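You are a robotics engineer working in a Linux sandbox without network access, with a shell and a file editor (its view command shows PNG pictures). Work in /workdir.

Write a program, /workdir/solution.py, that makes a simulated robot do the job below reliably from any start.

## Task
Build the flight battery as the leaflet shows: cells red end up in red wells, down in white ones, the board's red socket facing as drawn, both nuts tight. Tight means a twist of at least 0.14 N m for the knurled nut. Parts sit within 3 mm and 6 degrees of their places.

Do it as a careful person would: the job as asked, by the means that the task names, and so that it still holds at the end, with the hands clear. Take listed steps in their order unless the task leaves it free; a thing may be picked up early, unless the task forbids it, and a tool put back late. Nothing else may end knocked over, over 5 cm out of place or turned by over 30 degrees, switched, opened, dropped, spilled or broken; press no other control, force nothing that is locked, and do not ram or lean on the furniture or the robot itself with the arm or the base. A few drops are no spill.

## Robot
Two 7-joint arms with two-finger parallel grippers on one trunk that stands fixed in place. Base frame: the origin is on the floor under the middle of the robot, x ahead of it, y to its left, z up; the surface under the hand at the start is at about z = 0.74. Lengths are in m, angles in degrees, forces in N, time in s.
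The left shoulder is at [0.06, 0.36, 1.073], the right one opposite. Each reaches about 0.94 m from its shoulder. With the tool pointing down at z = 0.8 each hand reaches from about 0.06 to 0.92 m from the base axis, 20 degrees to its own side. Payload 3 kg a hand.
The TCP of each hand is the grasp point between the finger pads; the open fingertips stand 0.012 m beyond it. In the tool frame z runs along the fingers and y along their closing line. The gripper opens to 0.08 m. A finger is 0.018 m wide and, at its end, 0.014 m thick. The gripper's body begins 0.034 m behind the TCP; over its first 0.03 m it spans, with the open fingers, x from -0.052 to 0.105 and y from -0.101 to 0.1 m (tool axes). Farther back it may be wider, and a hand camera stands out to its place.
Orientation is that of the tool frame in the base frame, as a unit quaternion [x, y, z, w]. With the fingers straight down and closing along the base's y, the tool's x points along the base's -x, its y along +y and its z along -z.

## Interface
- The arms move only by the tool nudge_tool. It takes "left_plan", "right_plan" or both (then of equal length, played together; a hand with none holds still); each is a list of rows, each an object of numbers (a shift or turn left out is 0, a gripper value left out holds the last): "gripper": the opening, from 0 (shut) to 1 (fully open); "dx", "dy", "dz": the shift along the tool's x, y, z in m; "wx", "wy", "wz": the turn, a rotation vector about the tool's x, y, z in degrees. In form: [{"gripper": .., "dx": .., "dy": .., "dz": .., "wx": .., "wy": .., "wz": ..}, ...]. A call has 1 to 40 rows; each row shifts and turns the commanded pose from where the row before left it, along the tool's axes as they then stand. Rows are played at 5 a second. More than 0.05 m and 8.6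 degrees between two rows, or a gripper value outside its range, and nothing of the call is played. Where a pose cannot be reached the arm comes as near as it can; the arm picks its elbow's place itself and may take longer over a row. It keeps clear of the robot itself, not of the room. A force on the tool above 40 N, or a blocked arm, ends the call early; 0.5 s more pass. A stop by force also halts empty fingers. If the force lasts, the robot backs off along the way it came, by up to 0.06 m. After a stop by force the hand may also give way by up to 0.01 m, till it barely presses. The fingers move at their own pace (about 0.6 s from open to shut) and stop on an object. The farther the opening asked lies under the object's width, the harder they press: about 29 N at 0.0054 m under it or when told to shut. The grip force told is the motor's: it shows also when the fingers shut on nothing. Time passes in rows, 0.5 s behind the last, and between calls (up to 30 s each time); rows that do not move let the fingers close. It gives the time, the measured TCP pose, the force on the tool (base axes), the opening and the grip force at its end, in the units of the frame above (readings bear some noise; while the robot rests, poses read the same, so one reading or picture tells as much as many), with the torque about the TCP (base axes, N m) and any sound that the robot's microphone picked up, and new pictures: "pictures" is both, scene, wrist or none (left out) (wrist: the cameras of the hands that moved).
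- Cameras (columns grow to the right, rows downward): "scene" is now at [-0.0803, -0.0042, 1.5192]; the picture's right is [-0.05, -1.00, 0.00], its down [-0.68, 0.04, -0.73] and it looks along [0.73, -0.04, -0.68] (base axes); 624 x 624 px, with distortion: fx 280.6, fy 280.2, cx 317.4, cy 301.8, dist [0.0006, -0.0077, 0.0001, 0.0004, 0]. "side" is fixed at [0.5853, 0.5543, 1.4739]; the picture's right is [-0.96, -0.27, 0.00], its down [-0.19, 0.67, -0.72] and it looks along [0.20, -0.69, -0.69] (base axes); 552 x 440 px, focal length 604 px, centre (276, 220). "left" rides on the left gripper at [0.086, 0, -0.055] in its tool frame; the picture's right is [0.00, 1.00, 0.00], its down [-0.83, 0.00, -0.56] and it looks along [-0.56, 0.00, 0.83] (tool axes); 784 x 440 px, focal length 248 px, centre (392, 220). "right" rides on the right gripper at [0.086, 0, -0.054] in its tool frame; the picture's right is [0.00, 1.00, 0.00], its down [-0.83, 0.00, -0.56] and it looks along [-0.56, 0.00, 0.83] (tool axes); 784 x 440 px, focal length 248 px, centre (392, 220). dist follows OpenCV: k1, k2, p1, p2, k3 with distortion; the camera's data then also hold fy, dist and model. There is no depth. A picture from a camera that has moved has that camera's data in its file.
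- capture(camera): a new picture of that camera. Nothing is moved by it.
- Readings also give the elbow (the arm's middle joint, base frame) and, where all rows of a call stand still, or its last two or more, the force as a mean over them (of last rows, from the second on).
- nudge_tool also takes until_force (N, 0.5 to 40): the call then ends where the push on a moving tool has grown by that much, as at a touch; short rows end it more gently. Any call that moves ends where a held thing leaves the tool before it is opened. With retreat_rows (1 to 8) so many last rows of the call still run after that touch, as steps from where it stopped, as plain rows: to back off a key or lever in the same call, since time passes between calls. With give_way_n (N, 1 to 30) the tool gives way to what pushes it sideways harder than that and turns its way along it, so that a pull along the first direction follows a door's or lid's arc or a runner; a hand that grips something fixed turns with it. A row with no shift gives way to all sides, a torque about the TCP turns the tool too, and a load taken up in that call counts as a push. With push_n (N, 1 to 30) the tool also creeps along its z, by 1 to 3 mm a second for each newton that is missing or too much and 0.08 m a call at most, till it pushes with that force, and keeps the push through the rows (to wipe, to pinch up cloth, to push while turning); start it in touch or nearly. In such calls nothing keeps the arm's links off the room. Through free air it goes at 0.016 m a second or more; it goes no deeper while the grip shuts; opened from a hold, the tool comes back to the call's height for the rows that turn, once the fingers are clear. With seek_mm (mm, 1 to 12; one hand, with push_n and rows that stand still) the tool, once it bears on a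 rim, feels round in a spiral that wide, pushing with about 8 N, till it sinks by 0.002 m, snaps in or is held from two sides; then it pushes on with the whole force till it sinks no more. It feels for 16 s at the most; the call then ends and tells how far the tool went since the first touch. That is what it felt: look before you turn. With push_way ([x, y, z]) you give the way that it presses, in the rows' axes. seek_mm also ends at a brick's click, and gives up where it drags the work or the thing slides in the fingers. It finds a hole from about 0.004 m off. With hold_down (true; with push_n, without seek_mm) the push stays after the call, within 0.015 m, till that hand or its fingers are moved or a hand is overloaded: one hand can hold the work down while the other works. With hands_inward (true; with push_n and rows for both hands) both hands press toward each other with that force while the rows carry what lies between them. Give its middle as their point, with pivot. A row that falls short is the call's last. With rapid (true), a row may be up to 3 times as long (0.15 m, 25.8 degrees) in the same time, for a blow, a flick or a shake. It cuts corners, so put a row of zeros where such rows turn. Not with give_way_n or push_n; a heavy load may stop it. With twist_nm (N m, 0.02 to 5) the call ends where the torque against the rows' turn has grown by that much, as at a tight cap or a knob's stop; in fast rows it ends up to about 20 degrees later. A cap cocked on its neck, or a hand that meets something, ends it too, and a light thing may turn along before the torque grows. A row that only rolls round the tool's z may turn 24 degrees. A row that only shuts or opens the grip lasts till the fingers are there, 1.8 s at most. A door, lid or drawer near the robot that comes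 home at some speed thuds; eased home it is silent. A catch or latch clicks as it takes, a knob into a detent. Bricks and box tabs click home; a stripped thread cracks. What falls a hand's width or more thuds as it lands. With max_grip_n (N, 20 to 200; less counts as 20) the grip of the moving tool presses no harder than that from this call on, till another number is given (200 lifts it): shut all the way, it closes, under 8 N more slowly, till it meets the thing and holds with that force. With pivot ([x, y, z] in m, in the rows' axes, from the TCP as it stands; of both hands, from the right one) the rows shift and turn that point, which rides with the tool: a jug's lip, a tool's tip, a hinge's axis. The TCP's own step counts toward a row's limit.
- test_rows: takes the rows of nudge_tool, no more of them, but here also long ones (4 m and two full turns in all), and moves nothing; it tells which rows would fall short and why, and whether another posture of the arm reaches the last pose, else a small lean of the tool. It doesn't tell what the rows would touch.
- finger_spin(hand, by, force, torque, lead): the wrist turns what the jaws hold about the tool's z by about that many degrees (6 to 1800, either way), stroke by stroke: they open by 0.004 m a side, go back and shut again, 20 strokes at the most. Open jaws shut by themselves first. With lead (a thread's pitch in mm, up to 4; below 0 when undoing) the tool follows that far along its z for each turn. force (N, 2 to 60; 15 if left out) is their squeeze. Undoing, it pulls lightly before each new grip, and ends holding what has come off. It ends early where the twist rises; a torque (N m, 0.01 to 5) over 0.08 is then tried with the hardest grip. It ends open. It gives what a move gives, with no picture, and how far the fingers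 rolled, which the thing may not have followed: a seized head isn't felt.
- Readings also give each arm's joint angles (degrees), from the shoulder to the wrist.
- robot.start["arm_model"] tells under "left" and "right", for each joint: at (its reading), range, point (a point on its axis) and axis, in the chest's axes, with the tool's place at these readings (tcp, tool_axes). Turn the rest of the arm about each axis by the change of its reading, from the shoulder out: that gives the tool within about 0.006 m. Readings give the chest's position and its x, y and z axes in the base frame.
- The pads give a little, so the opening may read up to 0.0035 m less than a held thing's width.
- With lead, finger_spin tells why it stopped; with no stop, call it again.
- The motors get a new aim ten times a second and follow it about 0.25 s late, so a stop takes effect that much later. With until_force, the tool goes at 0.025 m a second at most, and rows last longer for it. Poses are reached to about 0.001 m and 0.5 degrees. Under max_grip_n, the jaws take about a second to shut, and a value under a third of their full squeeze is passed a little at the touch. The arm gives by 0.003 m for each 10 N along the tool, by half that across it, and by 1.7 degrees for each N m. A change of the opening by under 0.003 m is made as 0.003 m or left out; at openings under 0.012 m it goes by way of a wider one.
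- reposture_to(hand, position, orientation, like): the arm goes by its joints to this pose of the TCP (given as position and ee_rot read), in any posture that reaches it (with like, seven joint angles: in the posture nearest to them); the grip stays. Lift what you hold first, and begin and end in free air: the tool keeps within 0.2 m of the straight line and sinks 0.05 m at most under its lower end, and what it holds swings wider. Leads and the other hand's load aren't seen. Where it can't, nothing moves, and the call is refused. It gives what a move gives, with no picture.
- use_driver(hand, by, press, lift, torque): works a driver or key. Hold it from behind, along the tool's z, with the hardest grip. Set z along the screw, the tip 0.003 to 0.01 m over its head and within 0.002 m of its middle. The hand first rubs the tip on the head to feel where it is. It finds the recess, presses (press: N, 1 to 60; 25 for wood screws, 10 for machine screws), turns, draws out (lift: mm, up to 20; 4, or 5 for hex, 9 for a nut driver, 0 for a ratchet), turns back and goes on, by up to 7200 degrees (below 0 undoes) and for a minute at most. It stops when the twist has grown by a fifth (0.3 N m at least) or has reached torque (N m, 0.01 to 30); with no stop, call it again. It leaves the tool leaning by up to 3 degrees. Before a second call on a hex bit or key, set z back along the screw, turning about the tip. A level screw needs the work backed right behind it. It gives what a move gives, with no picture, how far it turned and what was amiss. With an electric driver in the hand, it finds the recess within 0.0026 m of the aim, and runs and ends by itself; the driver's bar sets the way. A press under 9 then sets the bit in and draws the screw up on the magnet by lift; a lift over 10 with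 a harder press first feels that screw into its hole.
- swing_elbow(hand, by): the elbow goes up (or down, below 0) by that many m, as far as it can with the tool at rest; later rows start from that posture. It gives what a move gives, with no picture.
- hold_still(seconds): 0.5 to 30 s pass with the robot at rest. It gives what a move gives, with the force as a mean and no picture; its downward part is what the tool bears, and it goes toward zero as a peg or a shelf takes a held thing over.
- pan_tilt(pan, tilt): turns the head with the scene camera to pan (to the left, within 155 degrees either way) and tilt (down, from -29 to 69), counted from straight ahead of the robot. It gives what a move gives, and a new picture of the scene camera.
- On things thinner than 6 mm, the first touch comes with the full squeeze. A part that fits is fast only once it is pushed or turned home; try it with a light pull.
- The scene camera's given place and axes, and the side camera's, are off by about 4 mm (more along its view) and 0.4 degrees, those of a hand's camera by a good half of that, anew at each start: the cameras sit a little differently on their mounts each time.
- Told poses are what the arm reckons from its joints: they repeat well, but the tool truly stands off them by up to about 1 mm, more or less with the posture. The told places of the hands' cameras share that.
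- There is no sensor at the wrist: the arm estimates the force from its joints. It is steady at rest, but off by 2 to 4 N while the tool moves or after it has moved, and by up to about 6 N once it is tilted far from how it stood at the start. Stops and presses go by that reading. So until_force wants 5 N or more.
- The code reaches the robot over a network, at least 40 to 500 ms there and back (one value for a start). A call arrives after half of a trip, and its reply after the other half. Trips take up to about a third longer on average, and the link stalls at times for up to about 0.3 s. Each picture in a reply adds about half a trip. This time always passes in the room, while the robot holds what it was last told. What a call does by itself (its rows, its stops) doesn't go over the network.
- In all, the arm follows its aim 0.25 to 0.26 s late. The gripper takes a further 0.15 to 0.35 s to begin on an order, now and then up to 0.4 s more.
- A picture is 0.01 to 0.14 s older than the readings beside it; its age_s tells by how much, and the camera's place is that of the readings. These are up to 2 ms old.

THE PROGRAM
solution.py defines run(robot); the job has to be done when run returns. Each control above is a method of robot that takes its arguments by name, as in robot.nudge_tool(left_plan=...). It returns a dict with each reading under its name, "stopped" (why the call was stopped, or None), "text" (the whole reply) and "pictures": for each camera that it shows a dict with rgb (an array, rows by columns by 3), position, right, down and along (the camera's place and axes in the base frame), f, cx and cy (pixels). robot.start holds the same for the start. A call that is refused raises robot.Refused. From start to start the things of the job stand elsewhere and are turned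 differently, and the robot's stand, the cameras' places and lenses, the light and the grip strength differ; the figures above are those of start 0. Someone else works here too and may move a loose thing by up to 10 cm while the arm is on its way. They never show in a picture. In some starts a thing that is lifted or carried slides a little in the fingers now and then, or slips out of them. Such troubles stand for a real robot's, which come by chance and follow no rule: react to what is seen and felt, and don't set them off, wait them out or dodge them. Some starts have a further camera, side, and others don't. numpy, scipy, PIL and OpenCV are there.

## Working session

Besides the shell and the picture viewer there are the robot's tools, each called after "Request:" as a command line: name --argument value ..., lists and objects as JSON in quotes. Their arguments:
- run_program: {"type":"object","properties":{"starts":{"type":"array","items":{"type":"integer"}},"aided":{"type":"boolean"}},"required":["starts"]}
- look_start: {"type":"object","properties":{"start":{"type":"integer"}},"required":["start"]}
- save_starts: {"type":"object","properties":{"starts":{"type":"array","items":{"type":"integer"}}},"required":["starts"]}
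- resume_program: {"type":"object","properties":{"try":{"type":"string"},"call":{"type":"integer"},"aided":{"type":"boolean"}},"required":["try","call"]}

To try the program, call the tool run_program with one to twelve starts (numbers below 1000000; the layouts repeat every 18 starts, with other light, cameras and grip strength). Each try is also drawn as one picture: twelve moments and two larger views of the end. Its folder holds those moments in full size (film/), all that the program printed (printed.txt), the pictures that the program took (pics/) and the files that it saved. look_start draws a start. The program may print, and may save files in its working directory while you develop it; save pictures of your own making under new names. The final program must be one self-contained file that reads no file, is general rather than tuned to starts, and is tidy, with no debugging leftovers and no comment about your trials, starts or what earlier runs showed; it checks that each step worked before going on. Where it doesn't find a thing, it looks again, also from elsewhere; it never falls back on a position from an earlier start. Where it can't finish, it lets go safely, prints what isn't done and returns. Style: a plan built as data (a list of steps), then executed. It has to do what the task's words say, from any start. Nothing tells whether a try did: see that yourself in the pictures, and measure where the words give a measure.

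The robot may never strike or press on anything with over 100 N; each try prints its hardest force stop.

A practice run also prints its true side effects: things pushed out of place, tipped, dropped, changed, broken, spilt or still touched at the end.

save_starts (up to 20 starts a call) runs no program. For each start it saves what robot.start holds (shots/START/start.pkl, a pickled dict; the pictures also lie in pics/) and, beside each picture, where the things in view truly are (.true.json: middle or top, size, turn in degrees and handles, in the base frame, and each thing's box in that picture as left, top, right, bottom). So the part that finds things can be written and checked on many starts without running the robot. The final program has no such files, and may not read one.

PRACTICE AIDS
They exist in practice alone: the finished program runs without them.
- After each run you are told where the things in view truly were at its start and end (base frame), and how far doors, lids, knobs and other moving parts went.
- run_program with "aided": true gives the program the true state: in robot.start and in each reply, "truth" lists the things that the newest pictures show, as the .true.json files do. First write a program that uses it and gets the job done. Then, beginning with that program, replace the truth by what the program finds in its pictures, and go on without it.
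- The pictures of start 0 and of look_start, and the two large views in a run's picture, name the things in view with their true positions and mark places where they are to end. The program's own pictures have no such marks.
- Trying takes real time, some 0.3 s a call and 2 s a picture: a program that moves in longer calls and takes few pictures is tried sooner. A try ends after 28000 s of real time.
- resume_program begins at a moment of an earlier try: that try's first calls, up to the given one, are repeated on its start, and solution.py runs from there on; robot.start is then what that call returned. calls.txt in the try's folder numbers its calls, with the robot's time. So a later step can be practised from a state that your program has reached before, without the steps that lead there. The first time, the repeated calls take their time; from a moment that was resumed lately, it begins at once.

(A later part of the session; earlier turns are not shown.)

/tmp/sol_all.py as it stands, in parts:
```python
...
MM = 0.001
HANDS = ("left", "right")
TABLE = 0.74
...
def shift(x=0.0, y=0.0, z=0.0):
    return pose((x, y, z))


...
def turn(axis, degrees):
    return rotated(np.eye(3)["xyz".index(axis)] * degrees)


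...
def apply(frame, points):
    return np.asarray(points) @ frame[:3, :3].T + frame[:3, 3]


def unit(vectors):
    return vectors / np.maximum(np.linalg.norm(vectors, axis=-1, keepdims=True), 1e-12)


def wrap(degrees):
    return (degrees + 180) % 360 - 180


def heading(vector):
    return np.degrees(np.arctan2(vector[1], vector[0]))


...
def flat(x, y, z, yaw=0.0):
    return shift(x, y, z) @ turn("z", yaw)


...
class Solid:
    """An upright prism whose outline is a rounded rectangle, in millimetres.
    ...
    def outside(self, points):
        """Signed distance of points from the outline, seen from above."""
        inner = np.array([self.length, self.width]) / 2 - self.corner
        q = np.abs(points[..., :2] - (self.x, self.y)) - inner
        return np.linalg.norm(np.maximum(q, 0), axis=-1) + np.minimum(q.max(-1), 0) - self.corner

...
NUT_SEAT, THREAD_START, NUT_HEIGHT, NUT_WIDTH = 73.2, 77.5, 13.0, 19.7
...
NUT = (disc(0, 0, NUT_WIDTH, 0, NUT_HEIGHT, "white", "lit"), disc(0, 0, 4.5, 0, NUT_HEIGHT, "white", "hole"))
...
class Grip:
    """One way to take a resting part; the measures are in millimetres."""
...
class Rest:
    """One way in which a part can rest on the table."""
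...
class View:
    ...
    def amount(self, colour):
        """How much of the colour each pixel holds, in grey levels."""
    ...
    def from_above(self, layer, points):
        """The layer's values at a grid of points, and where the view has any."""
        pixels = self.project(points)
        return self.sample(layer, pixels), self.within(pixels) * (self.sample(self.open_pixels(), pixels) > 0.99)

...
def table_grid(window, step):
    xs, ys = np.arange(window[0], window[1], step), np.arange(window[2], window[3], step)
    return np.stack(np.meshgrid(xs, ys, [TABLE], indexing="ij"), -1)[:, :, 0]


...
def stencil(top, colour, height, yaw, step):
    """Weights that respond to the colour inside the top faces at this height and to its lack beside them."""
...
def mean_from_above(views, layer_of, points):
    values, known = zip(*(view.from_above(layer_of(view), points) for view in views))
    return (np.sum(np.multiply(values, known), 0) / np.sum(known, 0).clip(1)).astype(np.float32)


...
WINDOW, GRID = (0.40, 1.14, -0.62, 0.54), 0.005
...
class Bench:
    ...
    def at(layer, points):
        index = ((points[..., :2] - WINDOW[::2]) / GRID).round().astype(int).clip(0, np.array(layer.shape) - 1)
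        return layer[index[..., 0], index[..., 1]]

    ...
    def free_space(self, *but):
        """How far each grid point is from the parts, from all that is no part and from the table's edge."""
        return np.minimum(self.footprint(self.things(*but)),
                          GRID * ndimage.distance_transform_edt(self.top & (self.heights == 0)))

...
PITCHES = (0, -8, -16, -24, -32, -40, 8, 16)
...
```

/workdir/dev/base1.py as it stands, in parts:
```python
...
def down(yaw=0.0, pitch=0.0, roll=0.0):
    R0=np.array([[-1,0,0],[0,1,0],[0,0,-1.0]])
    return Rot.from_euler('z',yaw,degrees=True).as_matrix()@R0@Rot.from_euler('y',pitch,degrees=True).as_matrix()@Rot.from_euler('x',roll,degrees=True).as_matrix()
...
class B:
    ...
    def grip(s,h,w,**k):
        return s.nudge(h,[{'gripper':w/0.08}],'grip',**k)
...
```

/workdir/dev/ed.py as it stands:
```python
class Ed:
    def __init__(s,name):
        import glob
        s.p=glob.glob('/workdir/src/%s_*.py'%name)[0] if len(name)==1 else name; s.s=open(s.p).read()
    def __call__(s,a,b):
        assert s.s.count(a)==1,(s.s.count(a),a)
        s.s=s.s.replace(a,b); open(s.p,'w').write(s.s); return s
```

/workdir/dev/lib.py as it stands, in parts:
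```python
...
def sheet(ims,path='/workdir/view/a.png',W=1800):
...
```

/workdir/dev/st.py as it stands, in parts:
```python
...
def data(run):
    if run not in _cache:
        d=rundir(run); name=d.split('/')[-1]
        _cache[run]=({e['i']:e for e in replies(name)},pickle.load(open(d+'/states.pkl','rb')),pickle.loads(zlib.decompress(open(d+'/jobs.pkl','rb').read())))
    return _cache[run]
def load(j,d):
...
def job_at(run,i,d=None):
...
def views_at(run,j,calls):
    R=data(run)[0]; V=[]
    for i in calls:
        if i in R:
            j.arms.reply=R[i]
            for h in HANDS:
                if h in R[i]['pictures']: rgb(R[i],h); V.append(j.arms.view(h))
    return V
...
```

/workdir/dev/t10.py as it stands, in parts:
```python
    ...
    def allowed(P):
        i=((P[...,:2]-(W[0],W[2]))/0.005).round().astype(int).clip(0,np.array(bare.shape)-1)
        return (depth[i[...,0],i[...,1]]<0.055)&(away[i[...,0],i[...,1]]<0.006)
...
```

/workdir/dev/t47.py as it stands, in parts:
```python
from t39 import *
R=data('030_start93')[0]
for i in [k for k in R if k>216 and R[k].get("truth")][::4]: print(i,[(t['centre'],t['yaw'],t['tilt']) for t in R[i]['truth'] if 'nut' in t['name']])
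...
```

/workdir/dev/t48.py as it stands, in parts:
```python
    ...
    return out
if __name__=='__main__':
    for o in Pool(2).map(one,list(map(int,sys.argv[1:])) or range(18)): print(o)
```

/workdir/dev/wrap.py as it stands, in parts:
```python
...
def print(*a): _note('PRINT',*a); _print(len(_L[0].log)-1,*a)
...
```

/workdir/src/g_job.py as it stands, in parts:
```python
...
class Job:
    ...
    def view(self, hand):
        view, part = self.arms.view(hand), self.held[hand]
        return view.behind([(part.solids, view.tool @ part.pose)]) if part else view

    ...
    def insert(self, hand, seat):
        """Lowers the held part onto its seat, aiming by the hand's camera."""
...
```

```bash
cd /workdir/dev; cat > rim.py <<'E'
from st import *
def cases():
    for d in sorted(glob.glob('/workdir/runs/032*'),key=lambda d:int(d.split('start')[-1])):
        run=d.split('/')[-1]; out,a,b=pickle.load(open(d+'/rim.pkl','rb')); j=job_at(run,a); V=views_at(run,j,range(a,b)); R=data(run)[0]
        T={tuple(t['centre']):t for i in range(a,b) for t in R[i].get('truth',[]) if 'nut' in t['name']}
        nuts=[]
        for p,y in out:
            t=min(T.values(),key=lambda t:np.linalg.norm(t['centre'][:2]-p)) if T else None
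            nuts.append((np.array(t['centre'][:2]) if t else p,wrap(y),t and t['tilt'],t and t['yaw']))
        j.bench.parts=[p for p in j.bench.parts if p.name!='nut']
        yield run,j,V,nuts
    j=job_at('030_start93',220); j.bench.parts=[p for p in j.bench.parts if p.name!='nut']
    yield '93a',j,views_at('030_start93',j,range(217,225)),[(np.array((.634,-.204)),-16,90,0)]
    j=job_at('030_start93',280); j.bench.parts=[p for p in j.bench.parts if p.name!='nut']
    yield '93b',j,views_at('030_start93',j,range(305,315)),[(np.array((.634,-.204)),-16,90,0),(np.array((.622,-.192)),122,90,0)]
    j=job_at('031_start103',160); j.bench.parts=[p for p in j.bench.parts if p.name!='nut']
    yield '103',j,views_at('031_start103',j,range(157,164)),[(np.array((.661,-.003)),52,90,0)]
def patch(v,p,yaw,z,r=18,step=0.5):
    t=np.arange(-r,r+.1,step); P=np.stack(np.meshgrid(t,t,[z],indexing='xy'),-1)[:,:,0]*MM
    return v.from_above(v.amount('white'),apply(flat(*p,TABLE,yaw),P))
if __name__=='__main__':
    rows=[]
    for run,j,V,nuts in cases():
        print(run,len(V),[(n[0],round(n[1]),n[2],n[3]) for n in nuts])
        for p,y,*_ in nuts:
            P=[patch(v,p,y,15) for v in sorted(V,key=lambda v:np.linalg.norm(v.eye[:2,3]-p))]
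            P=[a for a,k in P if k.mean()>0.95]
            ims=[np.mean([a/np.median(a) for a in P],0)*120]+P[:10]; ims+=[np.zeros_like(P[0])]*(11-len(ims))
            rows.append(np.dstack([np.hstack(ims)]*3).clip(0,255).astype(np.uint8))
    sheet([np.pad(r,((0,2),(0,20),(0,0))) for r in rows],W=1650)
E
python3 rim.py
```

```text
032_start0 12 [(array([0.72, 0.21]), 64, None, None), (array([0.66, 0.03]), -55, None, None)]Traceback (most recent call last):
  File "/workdir/dev/rim.py", line 23, in <module>
    for run,j,V,nuts in cases():
                        ~~~~~^^
  File "/workdir/dev/rim.py", line 5, in cases
    T={tuple(t['centre']):t for i in range(a,b) for t in R[i].get('truth',[]) if 'nut' in t['name']}
                                                         ~^^^
KeyError: 36
```

View /workdir/view/a.png

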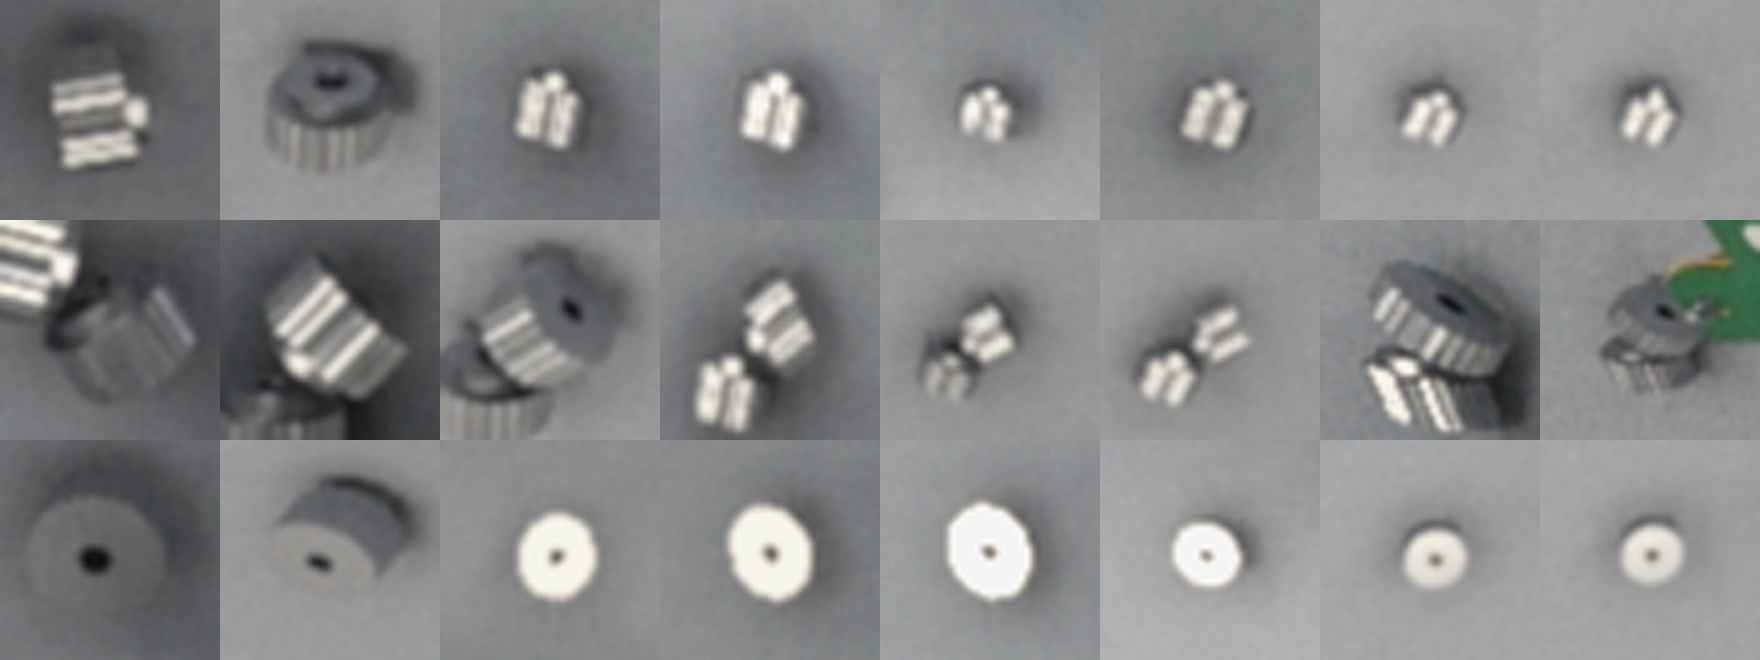

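```bash
cd /workdir/dev; sed -i "s/for i in range(a,b) for t in R\[i\]/for i in range(a,b) if i in R for t in R[i]/" rim.py; python3 rim.py
```

```text
032_start0 12 [(array([0.72, 0.21]), 64, None, None), (array([0.66, 0.03]), -55, None, None)]
032_start1 0 [(array([0.62, 0.01]), 152, None, None), (array([ 0.68, -0.18]), -135, None, None)]
numpy/_core/fromnumeric.py:3860: RuntimeWarning: Mean of empty slice.
  return _methods._mean(a, axis=axis, dtype=dtype,
numpy/_core/_methods.py:144: RuntimeWarning: invalid value encountered in scalar divide
  ret = ret.dtype.type(ret / rcount)
Traceback (most recent call last):
  File "/workdir/dev/rim.py", line 28, in <module>
    ims=[np.mean([a/np.median(a) for a in P],0)*120]+P[:10]; ims+=[np.zeros_like(P[0])]*(11-len(ims))
                                                                                 ~^^^
IndexError: list index out of range
```

```bash
cd /workdir/dev; cat data.py; ls ../runs/032_start1 ../runs/032_start1/pics | head -60 | tr '\n' ' '; cat ../runs/032_start1/notes.txt | cut -c1-160
```

```text
import pickle, glob, numpy as np, json
from PIL import Image
def replies(run):
    """replies of a run that have pictures, with rgb attached"""
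    d=sorted(glob.glob(f'/workdir/runs/{run}*'))[-1]
    L=pickle.load(open(d+'/log.pkl','rb'))
    files={}
    for f in sorted(glob.glob(d+'/pics/*.json')):
        if 'true' in f: continue
        j=json.load(open(f)); cam=f[:-5].split('_')[-1]
        files.setdefault(cam,[]).append((np.array(j['position']),j.get('age_s'),f[:-5]+'.png'))
    out=[]
    for i,e in enumerate(L):
        for cam,c in e['pictures'].items():
            for k,(p,age,f) in enumerate(files.get(cam,[])):
                if np.abs(p-c['position']).max()<2e-4:
                    c['file']=f; files[cam]=files[cam][k+1:]; break
        e['i']=i
        if e['pictures']: out.append(e)
    return out
def rgb(e,cam):
    c=e['pictures'][cam]
    if 'rgb' not in c: c['rgb']=np.array(Image.open(c['file']).convert('RGB'))
    return c
def start(s): return pickle.load(open(f'/workdir/shots/{s}/start.pkl','rb'))
../runs/032_start1: calls.txt film film.png jobs.pkl log.pkl notes.txt pics printed.txt rim.pkl solution.py states.pkl  ../runs/032_start1/pics: 000_left.json 000_left.png 000_right.json 000_right.png 000_scene.json 000_scene.png 000_side.json 000_side.png 001_left.json 001_left.png 001_right.json 001_right.png 002_left.json 002_left.png 002_right.json 002_right.png 004_left.json 004_left.png 004_right.json 004_right.png 019_left.json 019_left.png 019_right.json 019_right.png 020_left.json 020_left.png 020_right.json 020_right.png 022_left.json 022_left.png 022_right.json 022_right.png 051_left.json 051_left.png 051_right.json 051_right.png 052_left.json 052_left.png 052_right.json 052_right.png 054_left.json 054_left.png 054_right.json 054_right.png 055_left.json 055_left.png    0 STEP find the parts t 0.0 real 0
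   5 STEP rim t 17.2 real 16
   8    guarded r free off [ 0.4  0.7 -0.6] F [0.6, 1.5, -0.2]
  10 PRINT rim: the fingers missed the nut
  18  survey missing [] ba0(585 -148 740 0.90) ce1(592 127 777 0.91) ce1(763 122 777 0.81) ce1(770 82 777 0.76) ce2(725 77 777 0.75) ce1(808 84 777 0.74) ce2(80
  21    guarded r free off [0.6 0.4 1.5] F [2.0, -1.4, -0.7]
  22  took w 18.5 N 25.9
  26 RIM [622.3  11.5 759.5] top toward 151.90469856211763
  29    guarded r free off [ 0.   0.5 -0.8] F [0.8, -0.2, -0.5]
  30  took w 19.2 N 25.9
  34 RIM [ 683.3 -183.9  759.5] top toward -134.55231963347256
  44 PRINT The flight battery is built.
```

```bash
cd /workdir/dev; sed -i "s#d=sorted(glob.glob(f'/workdir/runs/{run}\*'))\[-1\]#d=sorted(glob.glob(f'/workdir/runs/{run}') or glob.glob(f'/workdir/runs/{run}*'))[-1]#" data.py; python3 rim.py
```

```text
032_start0 12 [(array([0.72, 0.21]), 64, None, None), (array([0.66, 0.03]), -55, None, None)]
032_start1 12 [(array([0.63, 0.01]), 152, 90, 62.0), (array([ 0.69, -0.18]), -135, 90, -44.0)]
032_start2 12 [(array([0.73, 0.01]), -89, 90, 2.0), (array([ 0.63, -0.13]), -76, 90, 9.0)]
032_start4 12 [(array([ 0.61, -0.12]), -69, 90, 20.0), (array([ 0.79, -0.23]), 180, 90, -90.0)]
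032_start5 12 [(array([ 0.78, -0.02]), -76, 90, -167.0), (array([0.66, 0.26]), -151, 90, -58.0)]
032_start6 12 [(array([ 0.7 , -0.06]), -166, None, None), (array([ 0.72, -0.24]), -124, None, None)]
032_start7 12 [(array([0.61, 0.  ]), 144, None, None), (array([ 0.66, -0.09]), -101, None, None)]
032_start9 12 [(array([ 0.59, -0.07]), -106, None, None)]
032_start11 12 [(array([ 0.61, -0.01]), -159, None, None), (array([ 0.63, -0.05]), 113, None, None)]
032_start13 12 [(array([ 0.78, -0.09]), -145, None, None), (array([ 0.7 , -0.04]), 171, None, None)]
032_start14 12 [(array([ 0.73, -0.04]), -130, None, None), (array([ 0.59, -0.25]), -42, None, None)]
032_start16 12 [(array([ 0.72, -0.12]), -64, 90, 25.0), (array([0.81, 0.03]), -141, 90, -51.0)]
93a 10 [(array([ 0.63, -0.2 ]), -16, 90, 0)]
93b 12 [(array([ 0.63, -0.2 ]), -16, 90, 0), (array([ 0.62, -0.19]), 122, 90, 0)]
103 6 [(array([ 0.66, -0.  ]), 52, 90, 0)]
```

View /workdir/view/a.png

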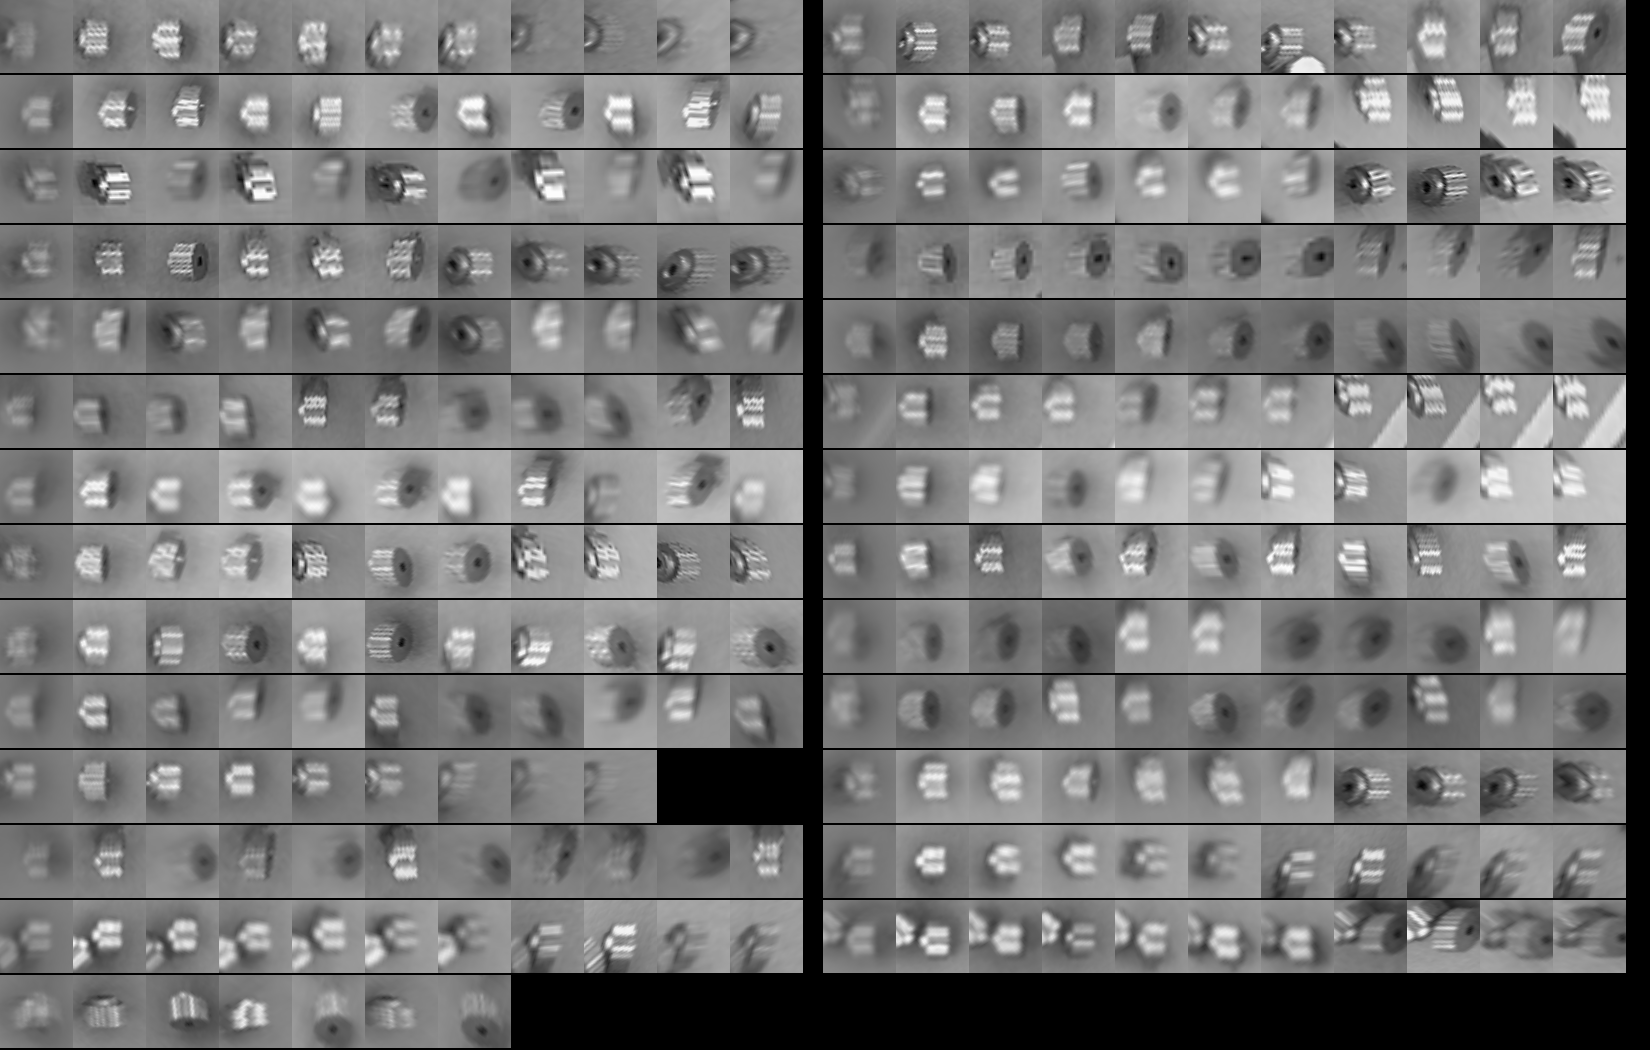

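```bash
cd /workdir/dev; sed -i 's/(np.array((.661,-.003)),52,90,0)/(np.array((.661,-.003)),-38,90,0)/' rim.py; cat > t49.py <<'E'
from rim import *
import itertools
C=list(cases())
def glint(v,lo,hi):
    w=v.amount('white'); key=('bg',)
    if key not in v.layers: v.layers[key]=cv2.medianBlur(w.astype(np.uint8),51).astype(np.float32)
    return ((w/(v.layers[key]+1)-1-lo)/hi).clip(-0.5,1)
def weighted(V,pts,lo,hi,pw):
    num=den=0
    for v in V:
        a,k=v.from_above(glint(v,lo,hi),pts); d=v.eye[:3,3]-pts
        w=k*(d[...,2]/np.linalg.norm(d,axis=-1))**pw
        num=num+a*w; den=den+w
    return (num/(den+1e-9)).astype(np.float32)
if __name__=='__main__':
  for z,pw,hi,W,cw in itertools.product((16,18),(0,6,16),(0.3,),(13,16),(5,7)):
    top=(Solid(1.5,0,10,W,0,0,z,'g'),Solid(-5,0,3.2,cw,0,0,z,'g')); res=[]
    for run,j,V,nuts in C:
        for p,y,*_ in nuts:
            step=0.001; pts=table_grid(np.repeat(p,2)+(-.03,.03,-.03,.03),step)+(0,0,z*MM)
            m=weighted(V[:6],pts,0,hi,pw); yaws=range(0,360,10)
            S=np.array([cv2.filter2D(m,-1,stencil(top,'g',z,yw,step)) for yw in yaws])[:,21:40,21:40]
            k=np.unravel_index(S.argmax(),S.shape); res.append((wrap(yaws[k[0]]-y),S.max()))
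    e=np.array(res)
    print(z,pw,hi,W,cw,'ok',(np.abs(e[:,0])<25).sum(),'flip',(np.abs(e[:,0])>155).sum(),'of',len(e),'score',np.percentile(e[:,1],(0,10,50)))
E
time python3 t49.py
```

```text
16 0 0.3 13 5 ok 18 flip 0 of 27 score [0.12 0.29 0.42]
16 0 0.3 13 7 ok 19 flip 0 of 27 score [0.11 0.29 0.42]
16 0 0.3 16 5 ok 17 flip 3 of 27 score [0.1  0.3  0.41]
16 0 0.3 16 7 ok 17 flip 3 of 27 score [0.1  0.3  0.42]
16 6 0.3 13 5 ok 23 flip 1 of 27 score [0.18 0.33 0.6 ]
16 6 0.3 13 7 ok 21 flip 0 of 27 score [0.18 0.33 0.6 ]
16 6 0.3 16 5 ok 19 flip 3 of 27 score [0.2  0.31 0.6 ]
16 6 0.3 16 7 ok 20 flip 2 of 27 score [0.21 0.31 0.6 ]
16 16 0.3 13 5 ok 23 flip 0 of 27 score [0.15 0.4  0.75]
16 16 0.3 13 7 ok 23 flip 1 of 27 score [0.14 0.4  0.75]
16 16 0.3 16 5 ok 21 flip 1 of 27 score [0.15 0.42 0.75]
16 16 0.3 16 7 ok 19 flip 1 of 27 score [0.14 0.42 0.75]
18 0 0.3 13 5 ok 21 flip 1 of 27 score [0.11 0.27 0.4 ]
18 0 0.3 13 7 ok 20 flip 1 of 27 score [0.11 0.28 0.4 ]
18 0 0.3 16 5 ok 18 flip 3 of 27 score [0.1  0.3  0.42]
18 0 0.3 16 7 ok 17 flip 4 of 27 score [0.1  0.29 0.42]
18 6 0.3 13 5 ok 21 flip 0 of 27 score [0.17 0.32 0.6 ]
18 6 0.3 13 7 ok 20 flip 0 of 27 score [0.18 0.32 0.6 ]
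18 6 0.3 16 5 ok 21 flip 2 of 27 score [0.2  0.31 0.58]
18 6 0.3 16 7 ok 21 flip 2 of 27 score [0.2  0.31 0.58]
18 16 0.3 13 5 ok 21 flip 0 of 27 score [0.16 0.4  0.75]
18 16 0.3 13 7 ok 18 flip 0 of 27 score [0.15 0.39 0.75]
18 16 0.3 16 5 ok 19 flip 1 of 27 score [0.15 0.42 0.74]
18 16 0.3 16 7 ok 19 flip 2 of 27 score [0.15 0.42 0.74]
real	0m17.380s
user	0m16.987s
sys	0m0.564s
```

```bash
cd /workdir/dev; cat > t50.py <<'E'
from t49 import *
def sten(yaw,step,W,cw,k,band):
    t=np.arange(-15,15.01,step*1000); P=np.stack(np.meshgrid(t,t,indexing='ij'),-1)@turn('z',yaw)[:2,:2]
    head=Solid(1.5,0,10,W,0,0,0).outside(P); col=Solid(-5,0,3.2,cw,0,0,0).outside(P)
    ins=(0.5-np.minimum(head,col)).clip(0,1); rim=(np.minimum(head,col)<band)*(1-ins)
    s=ins/ins.sum()-rim/rim.sum()
    return s.astype(np.float32)
def sharp(m,s): return m-cv2.GaussianBlur(m,(0,0),s) if s else m
if __name__=='__main__':
  for n,z,pw,hi,W,cw,band in itertools.product((6,12),(17,),(16,40),(0.3,0.6),(12,14),(4,),(2,4)):
    res=[]; K=[sten(yw,0.001,W,cw,0,band) for yw in range(0,360,10)]
    for run,j,V,nuts in C:
        for p,y,*_ in nuts:
            step=0.001; pts=table_grid(np.repeat(p,2)+(-.03,.03,-.03,.03),step)+(0,0,z*MM)
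            m=weighted(V[:n],pts,0,hi,pw); yaws=range(0,360,10)
            S=np.array([cv2.filter2D(m,-1,k) for k in K])[:,21:40,21:40]
            k=np.unravel_index(S.argmax(),S.shape); res.append((wrap(yaws[k[0]]-y),S.max()))
    e=np.array(res); bad=np.abs(e[:,0])>=25
    print(n,z,pw,hi,W,cw,band,'ok',(~bad).sum(),[(int(i),int(e[i,0])) for i in np.nonzero(bad)[0]],'score',np.percentile(e[:,1],(0,10,50)))
E
time python3 t50.py
```

```text
6 17 16 0.3 12 4 2 ok 18 [(7, 130), (10, -173), (11, 143), (12, -143), (13, 171), (17, -125), (19, -169), (21, 84), (26, 178)] score [0.15 0.36 0.57]
6 17 16 0.3 12 4 4 ok 21 [(10, 126), (11, 143), (13, -128), (14, -94), (17, -125), (19, -169)] score [0.16 0.39 0.72]
6 17 16 0.3 14 4 2 ok 18 [(0, -74), (10, 126), (11, -136), (13, 151), (14, -84), (17, -125), (19, -179), (21, 74), (26, 178)] score [0.15 0.37 0.6 ]
6 17 16 0.3 14 4 4 ok 23 [(10, 126), (11, -136), (13, -128), (17, -125)] score [0.15 0.4  0.74]
6 17 16 0.6 12 4 2 ok 18 [(7, -139), (9, 80), (10, 146), (11, 143), (13, -88), (17, -135), (19, 150), (21, 84), (26, 178)] score [0.12 0.29 0.42]
6 17 16 0.6 12 4 4 ok 21 [(10, 126), (11, -136), (13, -128), (17, -125), (19, -179), (21, 114)] score [0.14 0.32 0.52]
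6 17 16 0.6 14 4 2 ok 20 [(10, 136), (11, -136), (13, 151), (14, -84), (17, -135), (21, 74), (26, 178)] score [0.13 0.29 0.45]
6 17 16 0.6 14 4 4 ok 23 [(10, 136), (11, -136), (13, 161), (17, -135)] score [0.13 0.33 0.51]
6 17 40 0.3 12 4 2 ok 15 [(4, 128), (7, 90), (9, 80), (10, 156), (11, 143), (13, 171), (14, -94), (17, -125), (19, -169), (20, 141), (21, 84), (26, 178)] score [0.15 0.43 0.63]
6 17 40 0.3 12 4 4 ok 20 [(10, 126), (11, 143), (13, -128), (14, -94), (17, -125), (19, 120), (26, 178)] score [0.16 0.48 0.81]
6 17 40 0.3 14 4 2 ok 19 [(0, -74), (10, 136), (11, 143), (13, 151), (14, -84), (17, -135), (21, 74), (26, 178)] score [0.14 0.44 0.67]
6 17 40 0.3 14 4 4 ok 22 [(10, 126), (11, -136), (13, -128), (17, -125), (26, 178)] score [0.15 0.47 0.81]
6 17 40 0.6 12 4 2 ok 19 [(9, 80), (10, 146), (11, 143), (13, -88), (17, -135), (19, -139), (21, 84), (26, 178)] score [0.12 0.33 0.47]
6 17 40 0.6 12 4 4 ok 21 [(10, 146), (11, -136), (13, -128), (17, -125), (21, 114), (26, 178)] score [0.14 0.36 0.54]
6 17 40 0.6 14 4 2 ok 20 [(10, 136), (11, 143), (13, 151), (14, 155), (17, -135), (21, 74), (26, 178)] score [0.12 0.32 0.49]
6 17 40 0.6 14 4 4 ok 21 [(10, 136), (11, -136), (13, -128), (16, 87), (17, -135), (26, 178)] score [0.14 0.37 0.53]
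12 17 16 0.3 12 4 2 ok 18 [(7, 110), (8, 86), (10, -173), (11, 143), (13, -148), (14, 125), (17, -125), (19, 120), (26, 178)] score [0.15 0.31 0.57]
12 17 16 0.3 12 4 4 ok 20 [(7, 110), (10, 126), (11, 143), (13, -128), (14, 125), (17, -125), (19, -169)] score [0.15 0.39 0.72]
12 17 16 0.3 14 4 2 ok 21 [(0, -74), (10, 126), (13, 151), (17, -125), (21, -75), (26, 178)] score [0.14 0.36 0.59]
12 17 16 0.3 14 4 4 ok 24 [(10, 126), (13, -128), (17, -125)] score [0.14 0.4  0.74]
12 17 16 0.6 12 4 2 ok 17 [(0, -154), (2, -141), (7, 110), (10, -173), (11, 143), (13, -128), (17, -125), (19, 140), (21, 84), (26, 178)] score [0.12 0.27 0.39]
12 17 16 0.6 12 4 4 ok 21 [(7, 110), (10, 126), (13, -128), (14, 125), (17, -125), (19, -169)] score [0.13 0.33 0.5 ]
12 17 16 0.6 14 4 2 ok 21 [(0, 85), (10, 126), (13, 151), (17, -135), (21, 74), (26, 178)] score [0.12 0.3  0.43]
12 17 16 0.6 14 4 4 ok 24 [(10, 126), (13, 161), (17, -125)] score [0.13 0.34 0.52]
12 17 40 0.3 12 4 2 ok 18 [(0, -84), (7, 100), (10, 156), (11, -136), (13, -148), (14, 125), (17, -125), (19, -169), (26, 178)] score [0.14 0.43 0.61]
12 17 40 0.3 12 4 4 ok 20 [(7, 110), (10, 126), (13, -128), (14, 125), (17, -125), (19, 120), (26, 178)] score [0.15 0.54 0.8 ]
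12 17 40 0.3 14 4 2 ok 20 [(0, -84), (7, 110), (10, 136), (13, 151), (17, -125), (21, 74), (26, 178)] score [0.14 0.48 0.68]
12 17 40 0.3 14 4 4 ok 22 [(7, 110), (10, 126), (13, 161), (17, -125), (26, 178)] score [0.15 0.54 0.85]
12 17 40 0.6 12 4 2 ok 18 [(0, -154), (7, 110), (10, 146), (13, 171), (14, 125), (17, -135), (19, -139), (21, 84), (26, 178)] score [0.12 0.32 0.44]
12 17 40 0.6 12 4 4 ok 20 [(7, 110), (10, 146), (13, -128), (14, 125), (17, -125), (21, 114), (26, 178)] score [0.14 0.39 0.55]
12 17 40 0.6 14 4 2 ok 20 [(0, 85), (10, 136), (12, -153), (13, 151), (17, -135), (21, 74), (26, 178)] score [0.12 0.34 0.48]
12 17 40 0.6 14 4 4 ok 23 [(10, 136), (13, 161), (17, -135), (26, 178)] score [0.13 0.41 0.56]
real	0m26.262s
user	0m25.319s
sys	0m0.975s
```

```bash
cd /workdir/dev; sed -i "s/if t else p,wrap(y)/if t else p-0.009*turn('z',y)[:2,0],wrap(y)/" rim.py; sed -i 's/itertools.product((6,12),(17,),(16,40),(0.3,0.6),(12,14),(4,),(2,4))/itertools.product((6,12),(17,),(0,8,16),(0.3,),(13,15),(5,),(4,6))/' t50.py; python3 t50.py
```

```text
6 17 0 0.3 13 5 4 ok 21 [(3, 134), (7, 120), (10, -53), (12, -143), (19, -89), (23, 106)] score [0.11 0.28 0.43]
6 17 0 0.3 13 5 6 ok 24 [(3, 144), (10, -53), (19, -89)] score [0.11 0.31 0.45]
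6 17 0 0.3 15 5 4 ok 21 [(3, 154), (10, -43), (12, -143), (19, 150), (23, 106), (24, 116)] score [0.1  0.29 0.41]
6 17 0 0.3 15 5 6 ok 23 [(3, 154), (7, 90), (23, 126), (24, 136)] score [0.1  0.3  0.42]
6 17 8 0.3 13 5 4 ok 24 [(12, -143), (17, -125), (19, -179)] score [0.15 0.35 0.63]
6 17 8 0.3 13 5 6 ok 26 [(17, -75)] score [0.17 0.36 0.68]
6 17 8 0.3 15 5 4 ok 23 [(4, -91), (12, -143), (17, -65), (26, 128)] score [0.15 0.34 0.63]
6 17 8 0.3 15 5 6 ok 27 [] score [0.17 0.34 0.67]
6 17 16 0.3 13 5 4 ok 25 [(12, -143), (17, -125)] score [0.16 0.4  0.74]
6 17 16 0.3 13 5 6 ok 26 [(17, -125)] score [0.16 0.42 0.81]
6 17 16 0.3 15 5 4 ok 23 [(4, -91), (12, -143), (17, -125), (26, 128)] score [0.15 0.43 0.75]
6 17 16 0.3 15 5 6 ok 24 [(4, -91), (17, -125), (26, 178)] score [0.15 0.43 0.78]
12 17 0 0.3 13 5 4 ok 24 [(3, 134), (10, -53), (19, 130)] score [0.13 0.29 0.45]
12 17 0 0.3 13 5 6 ok 24 [(3, 144), (10, 116), (19, -89)] score [0.14 0.31 0.48]
12 17 0 0.3 15 5 4 ok 25 [(10, -33), (23, 126)] score [0.12 0.3  0.44]
12 17 0 0.3 15 5 6 ok 27 [] score [0.13 0.32 0.48]
12 17 8 0.3 13 5 4 ok 26 [(17, -75)] score [0.16 0.33 0.67]
12 17 8 0.3 13 5 6 ok 26 [(17, -75)] score [0.16 0.34 0.71]
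12 17 8 0.3 15 5 4 ok 25 [(17, -65), (26, 128)] score [0.15 0.33 0.65]
12 17 8 0.3 15 5 6 ok 27 [] score [0.16 0.33 0.68]
12 17 16 0.3 13 5 4 ok 26 [(17, -125)] score [0.15 0.41 0.73]
12 17 16 0.3 13 5 6 ok 26 [(17, -125)] score [0.14 0.42 0.81]
12 17 16 0.3 15 5 4 ok 25 [(17, -125), (26, 128)] score [0.14 0.4  0.77]
12 17 16 0.3 15 5 6 ok 25 [(17, -125), (26, 178)] score [0.13 0.4  0.8 ]
```

```bash
cd /workdir/dev; cat > /tmp/e.py <<'E'
import sys; sys.path.insert(0,'/workdir/dev')
from ed import Ed
b=Ed('b')
b('''    makeshift: bool = False     # whether it only serves to take the part elsewhere
''','''    makeshift: bool = False     # whether it only serves to take the part elsewhere
    pitches: tuple = (0, -8, -16, -24, -32, -40, 8, 16)
''')
b('''KIT = {''','''ON_RIM = Rest("nut", NUT, (Solid(1.5, 0, 10, 15, 0, 0, 17, "white"), Solid(-5, 0, 3.2, 5, 0, 0, 17, "white")), 360,
              (Grip(4, (180,), 32, NUT_WIDTH, makeshift=True, pitches=(-24,)),
               Grip(4, (0,), 32, NUT_WIDTH, makeshift=True, pitches=(45,))),
              shift(-NUT_HEIGHT / 2 * MM, 0, NUT_WIDTH / 2 * MM) @ turn("y", 90))
KIT = {''')
c=Ed('c')
c('''def mean_from_above(views, layer_of, points):
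    values, known = zip(*(view.from_above(layer_of(view), points) for view in views))
    return (np.sum(np.multiply(values, known), 0) / np.sum(known, 0).clip(1)).astype(np.float32)
''','''def mean_from_above(views, layer_of, points, steep=False):
    """The mean of the views' layers at a grid of points; if steep, mostly of those that look straight down."""
    values, weights = zip(*(view.from_above(layer_of(view), points) for view in views))
    if steep:
        weights = [known * unit(view.eye[:3, 3] - points)[..., 2] ** 8 for view, known in zip(views, weights)]
    return (np.sum(np.multiply(values, weights), 0) / np.sum(weights, 0).clip(1e-9)).astype(np.float32)
''')
c('''def peaks(scores, most):''','''def nuts_on_rims(views, window, allowed, most):
    """Likely feet of nuts that stand on their rims, with scores: a glinting block and a stub of collar."""
    def glint(view):
        white = view.amount("white")
        return ((white / (cv2.medianBlur(white.astype(np.uint8), 51) + np.float32(1)) - 1) / 0.3).clip(-0.5, 1)

    step, height, yaws = 1.25 * MM, ON_RIM.top[0].high, range(0, 360, 10)
    points = table_grid(window, step)
    mean = mean_from_above(views, glint, points + (0, 0, height * MM), steep=True)
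    scores = np.array([cv2.filter2D(mean, -1, stencil(ON_RIM.top, "white", height, yaw, step)) for yaw in yaws])
    best, which = scores.max(0), scores.argmax(0)
    return [(flat(*points[peak], yaws[which[peak]]), best[peak]) for peak in peaks(best * allowed(points), most)]


def peaks(scores, most):''')
f=Ed('f')
f('''PITCHES = (0, -8, -16, -24, -32, -40, 8, 16)
''','')
f('''    for hand, grip, pitch in itertools.product(HANDS, part.rest.grips, PITCHES):
        for yaw in grip.yaws:
''','''    for hand, grip in itertools.product(HANDS, part.rest.grips):
        for pitch, yaw in itertools.product(grip.pitches, grip.yaws):
''')
E
python3 /tmp/e.py; cat > t51.py <<'E'
from rim import *
import time
def test(run,j,V,nuts):
    b=j.bench; t=time.time()
    free=b.free_space()>0.006
    F=nuts_on_rims(V,WINDOW,functools.partial(b.at,free),4); out=[]
    for f,s in F:
        m=[n for n in nuts if np.linalg.norm(n[0]-f[:2,3])<0.012]
        out.append('T%.2f %s %.0f'%(s,((f[:2,3]-m[0][0])*1000).round(),wrap(heading(f[:3,0])-m[0][1])) if m else 'f%.2f %s'%(s,(f[:2,3]*1000).round()))
    print(run,len(nuts),'%.1fs'%(time.time()-t),' | '.join(out))
for run,j,V,nuts in cases(): test(run,j,V[:6],nuts)
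E
python3 t51.py
```

```text
032_start0 2 1.3s T0.84 [-1.  1.] 6 | T0.66 [ 2. -3.] 145 | f0.38 [857. 352.] | f0.37 [791. 352.]
032_start1 2 1.2s T0.76 [-0.  0.] 5 | T0.68 [-0. -1.] -2 | f0.61 [835. 119.] | f0.32 [1041. -213.]
032_start2 2 1.2s T0.68 [-3.  1.] -4 | f0.51 [864. 161.] | f0.31 [727. 139.] | f0.30 [927. 194.]
032_start4 2 1.2s T0.62 [-1. -1.] -1 | f0.34 [1110. -193.] | f0.34 [769. -41.] | f0.33 [1111. -241.]
032_start5 2 1.2s T0.81 [ 1. -1.] 1 | T0.65 [-4.  0.] 16 | f0.46 [879. 372.] | f0.41 [772. 446.]
032_start6 2 1.1s T0.63 [-3.  4.] 4 | T0.58 [ 3. -1.] -4 | f0.42 [856. 352.] | f0.42 [874. 352.]
032_start7 2 1.2s T0.77 [-1.  2.] 11 | T0.61 [-4. -2.] -144 | f0.29 [922. 175.] | f0.23 [1022. -253.]
032_start9 1 1.1s f0.51 [721. -88.] | T0.46 [0. 1.] -4 | f0.42 [829. 174.] | f0.32 [1001.  302.]
032_start11 2 1.2s T0.77 [-1.  1.] -1 | T0.69 [-5. -0.] -3 | f0.52 [911. 214.] | f0.40 [927. 192.]
032_start13 2 1.1s T0.65 [-1. -0.] -1 | f0.29 [1037. -233.] | f0.27 [794. 241.] | f0.26 [1107. -241.]
032_start14 2 1.3s T1.02 [-3. -3.] 2 | T0.64 [-4.  1.] 130 | f0.53 [799.  97.] | f0.40 [1021. -345.]
032_start16 2 1.2s T0.87 [-4. -2.] 4 | f0.42 [1079. -143.] | f0.41 [ 820. -403.] | f0.40 [ 794. -429.]
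93a 1 1.2s T0.86 [-2. -1.] 16 | f0.61 [766. 179.] | f0.58 [ 654. -261.] | f0.29 [737. 164.]
93b 2 1.2s T0.97 [-2. -1.] -2 | T0.90 [-2. -1.] 16 | f0.59 [766. 179.] | f0.30 [737. 164.]
103 1 1.2s T0.59 [ 1. -1.] 128 | f0.40 [ 916. -220.] | f0.29 [1061. -235.] | f0.27 [1102. -239.]
```

```bash
cd /workdir/dev; cat > t52.py <<'E'
from rim import *
from t49 import weighted
ims=[]
for run,j,V,nuts in cases():
    if run not in('032_start2','032_start4','032_start13','032_start16','032_start1','93a','032_start9','103'): continue
    b=j.bench; W=(0.52,0.96,-0.34,0.32); pts=table_grid(W,0.0015)
    m=weighted(V[:6],pts+(0,0,0.017),0,0.3,8); im=np.dstack([(m*150+90).clip(0,255)]*3).astype(np.uint8)
    im[...,2][b.at(b.free_space(),pts)<=0.006]//=2
    for p,y,*_ in nuts:
        q=(p-W[::2])/0.0015; cv2.circle(im,(int(q[1]),int(q[0])),14,(255,0,0))
    im=im[::-1,::-1].copy(); cv2.putText(im,run,(2,12),0,0.45,(0,255,255)); ims.append(im)
sheet(ims,W=1780)
E
python3 t52.py
```

```text
(no output)
```

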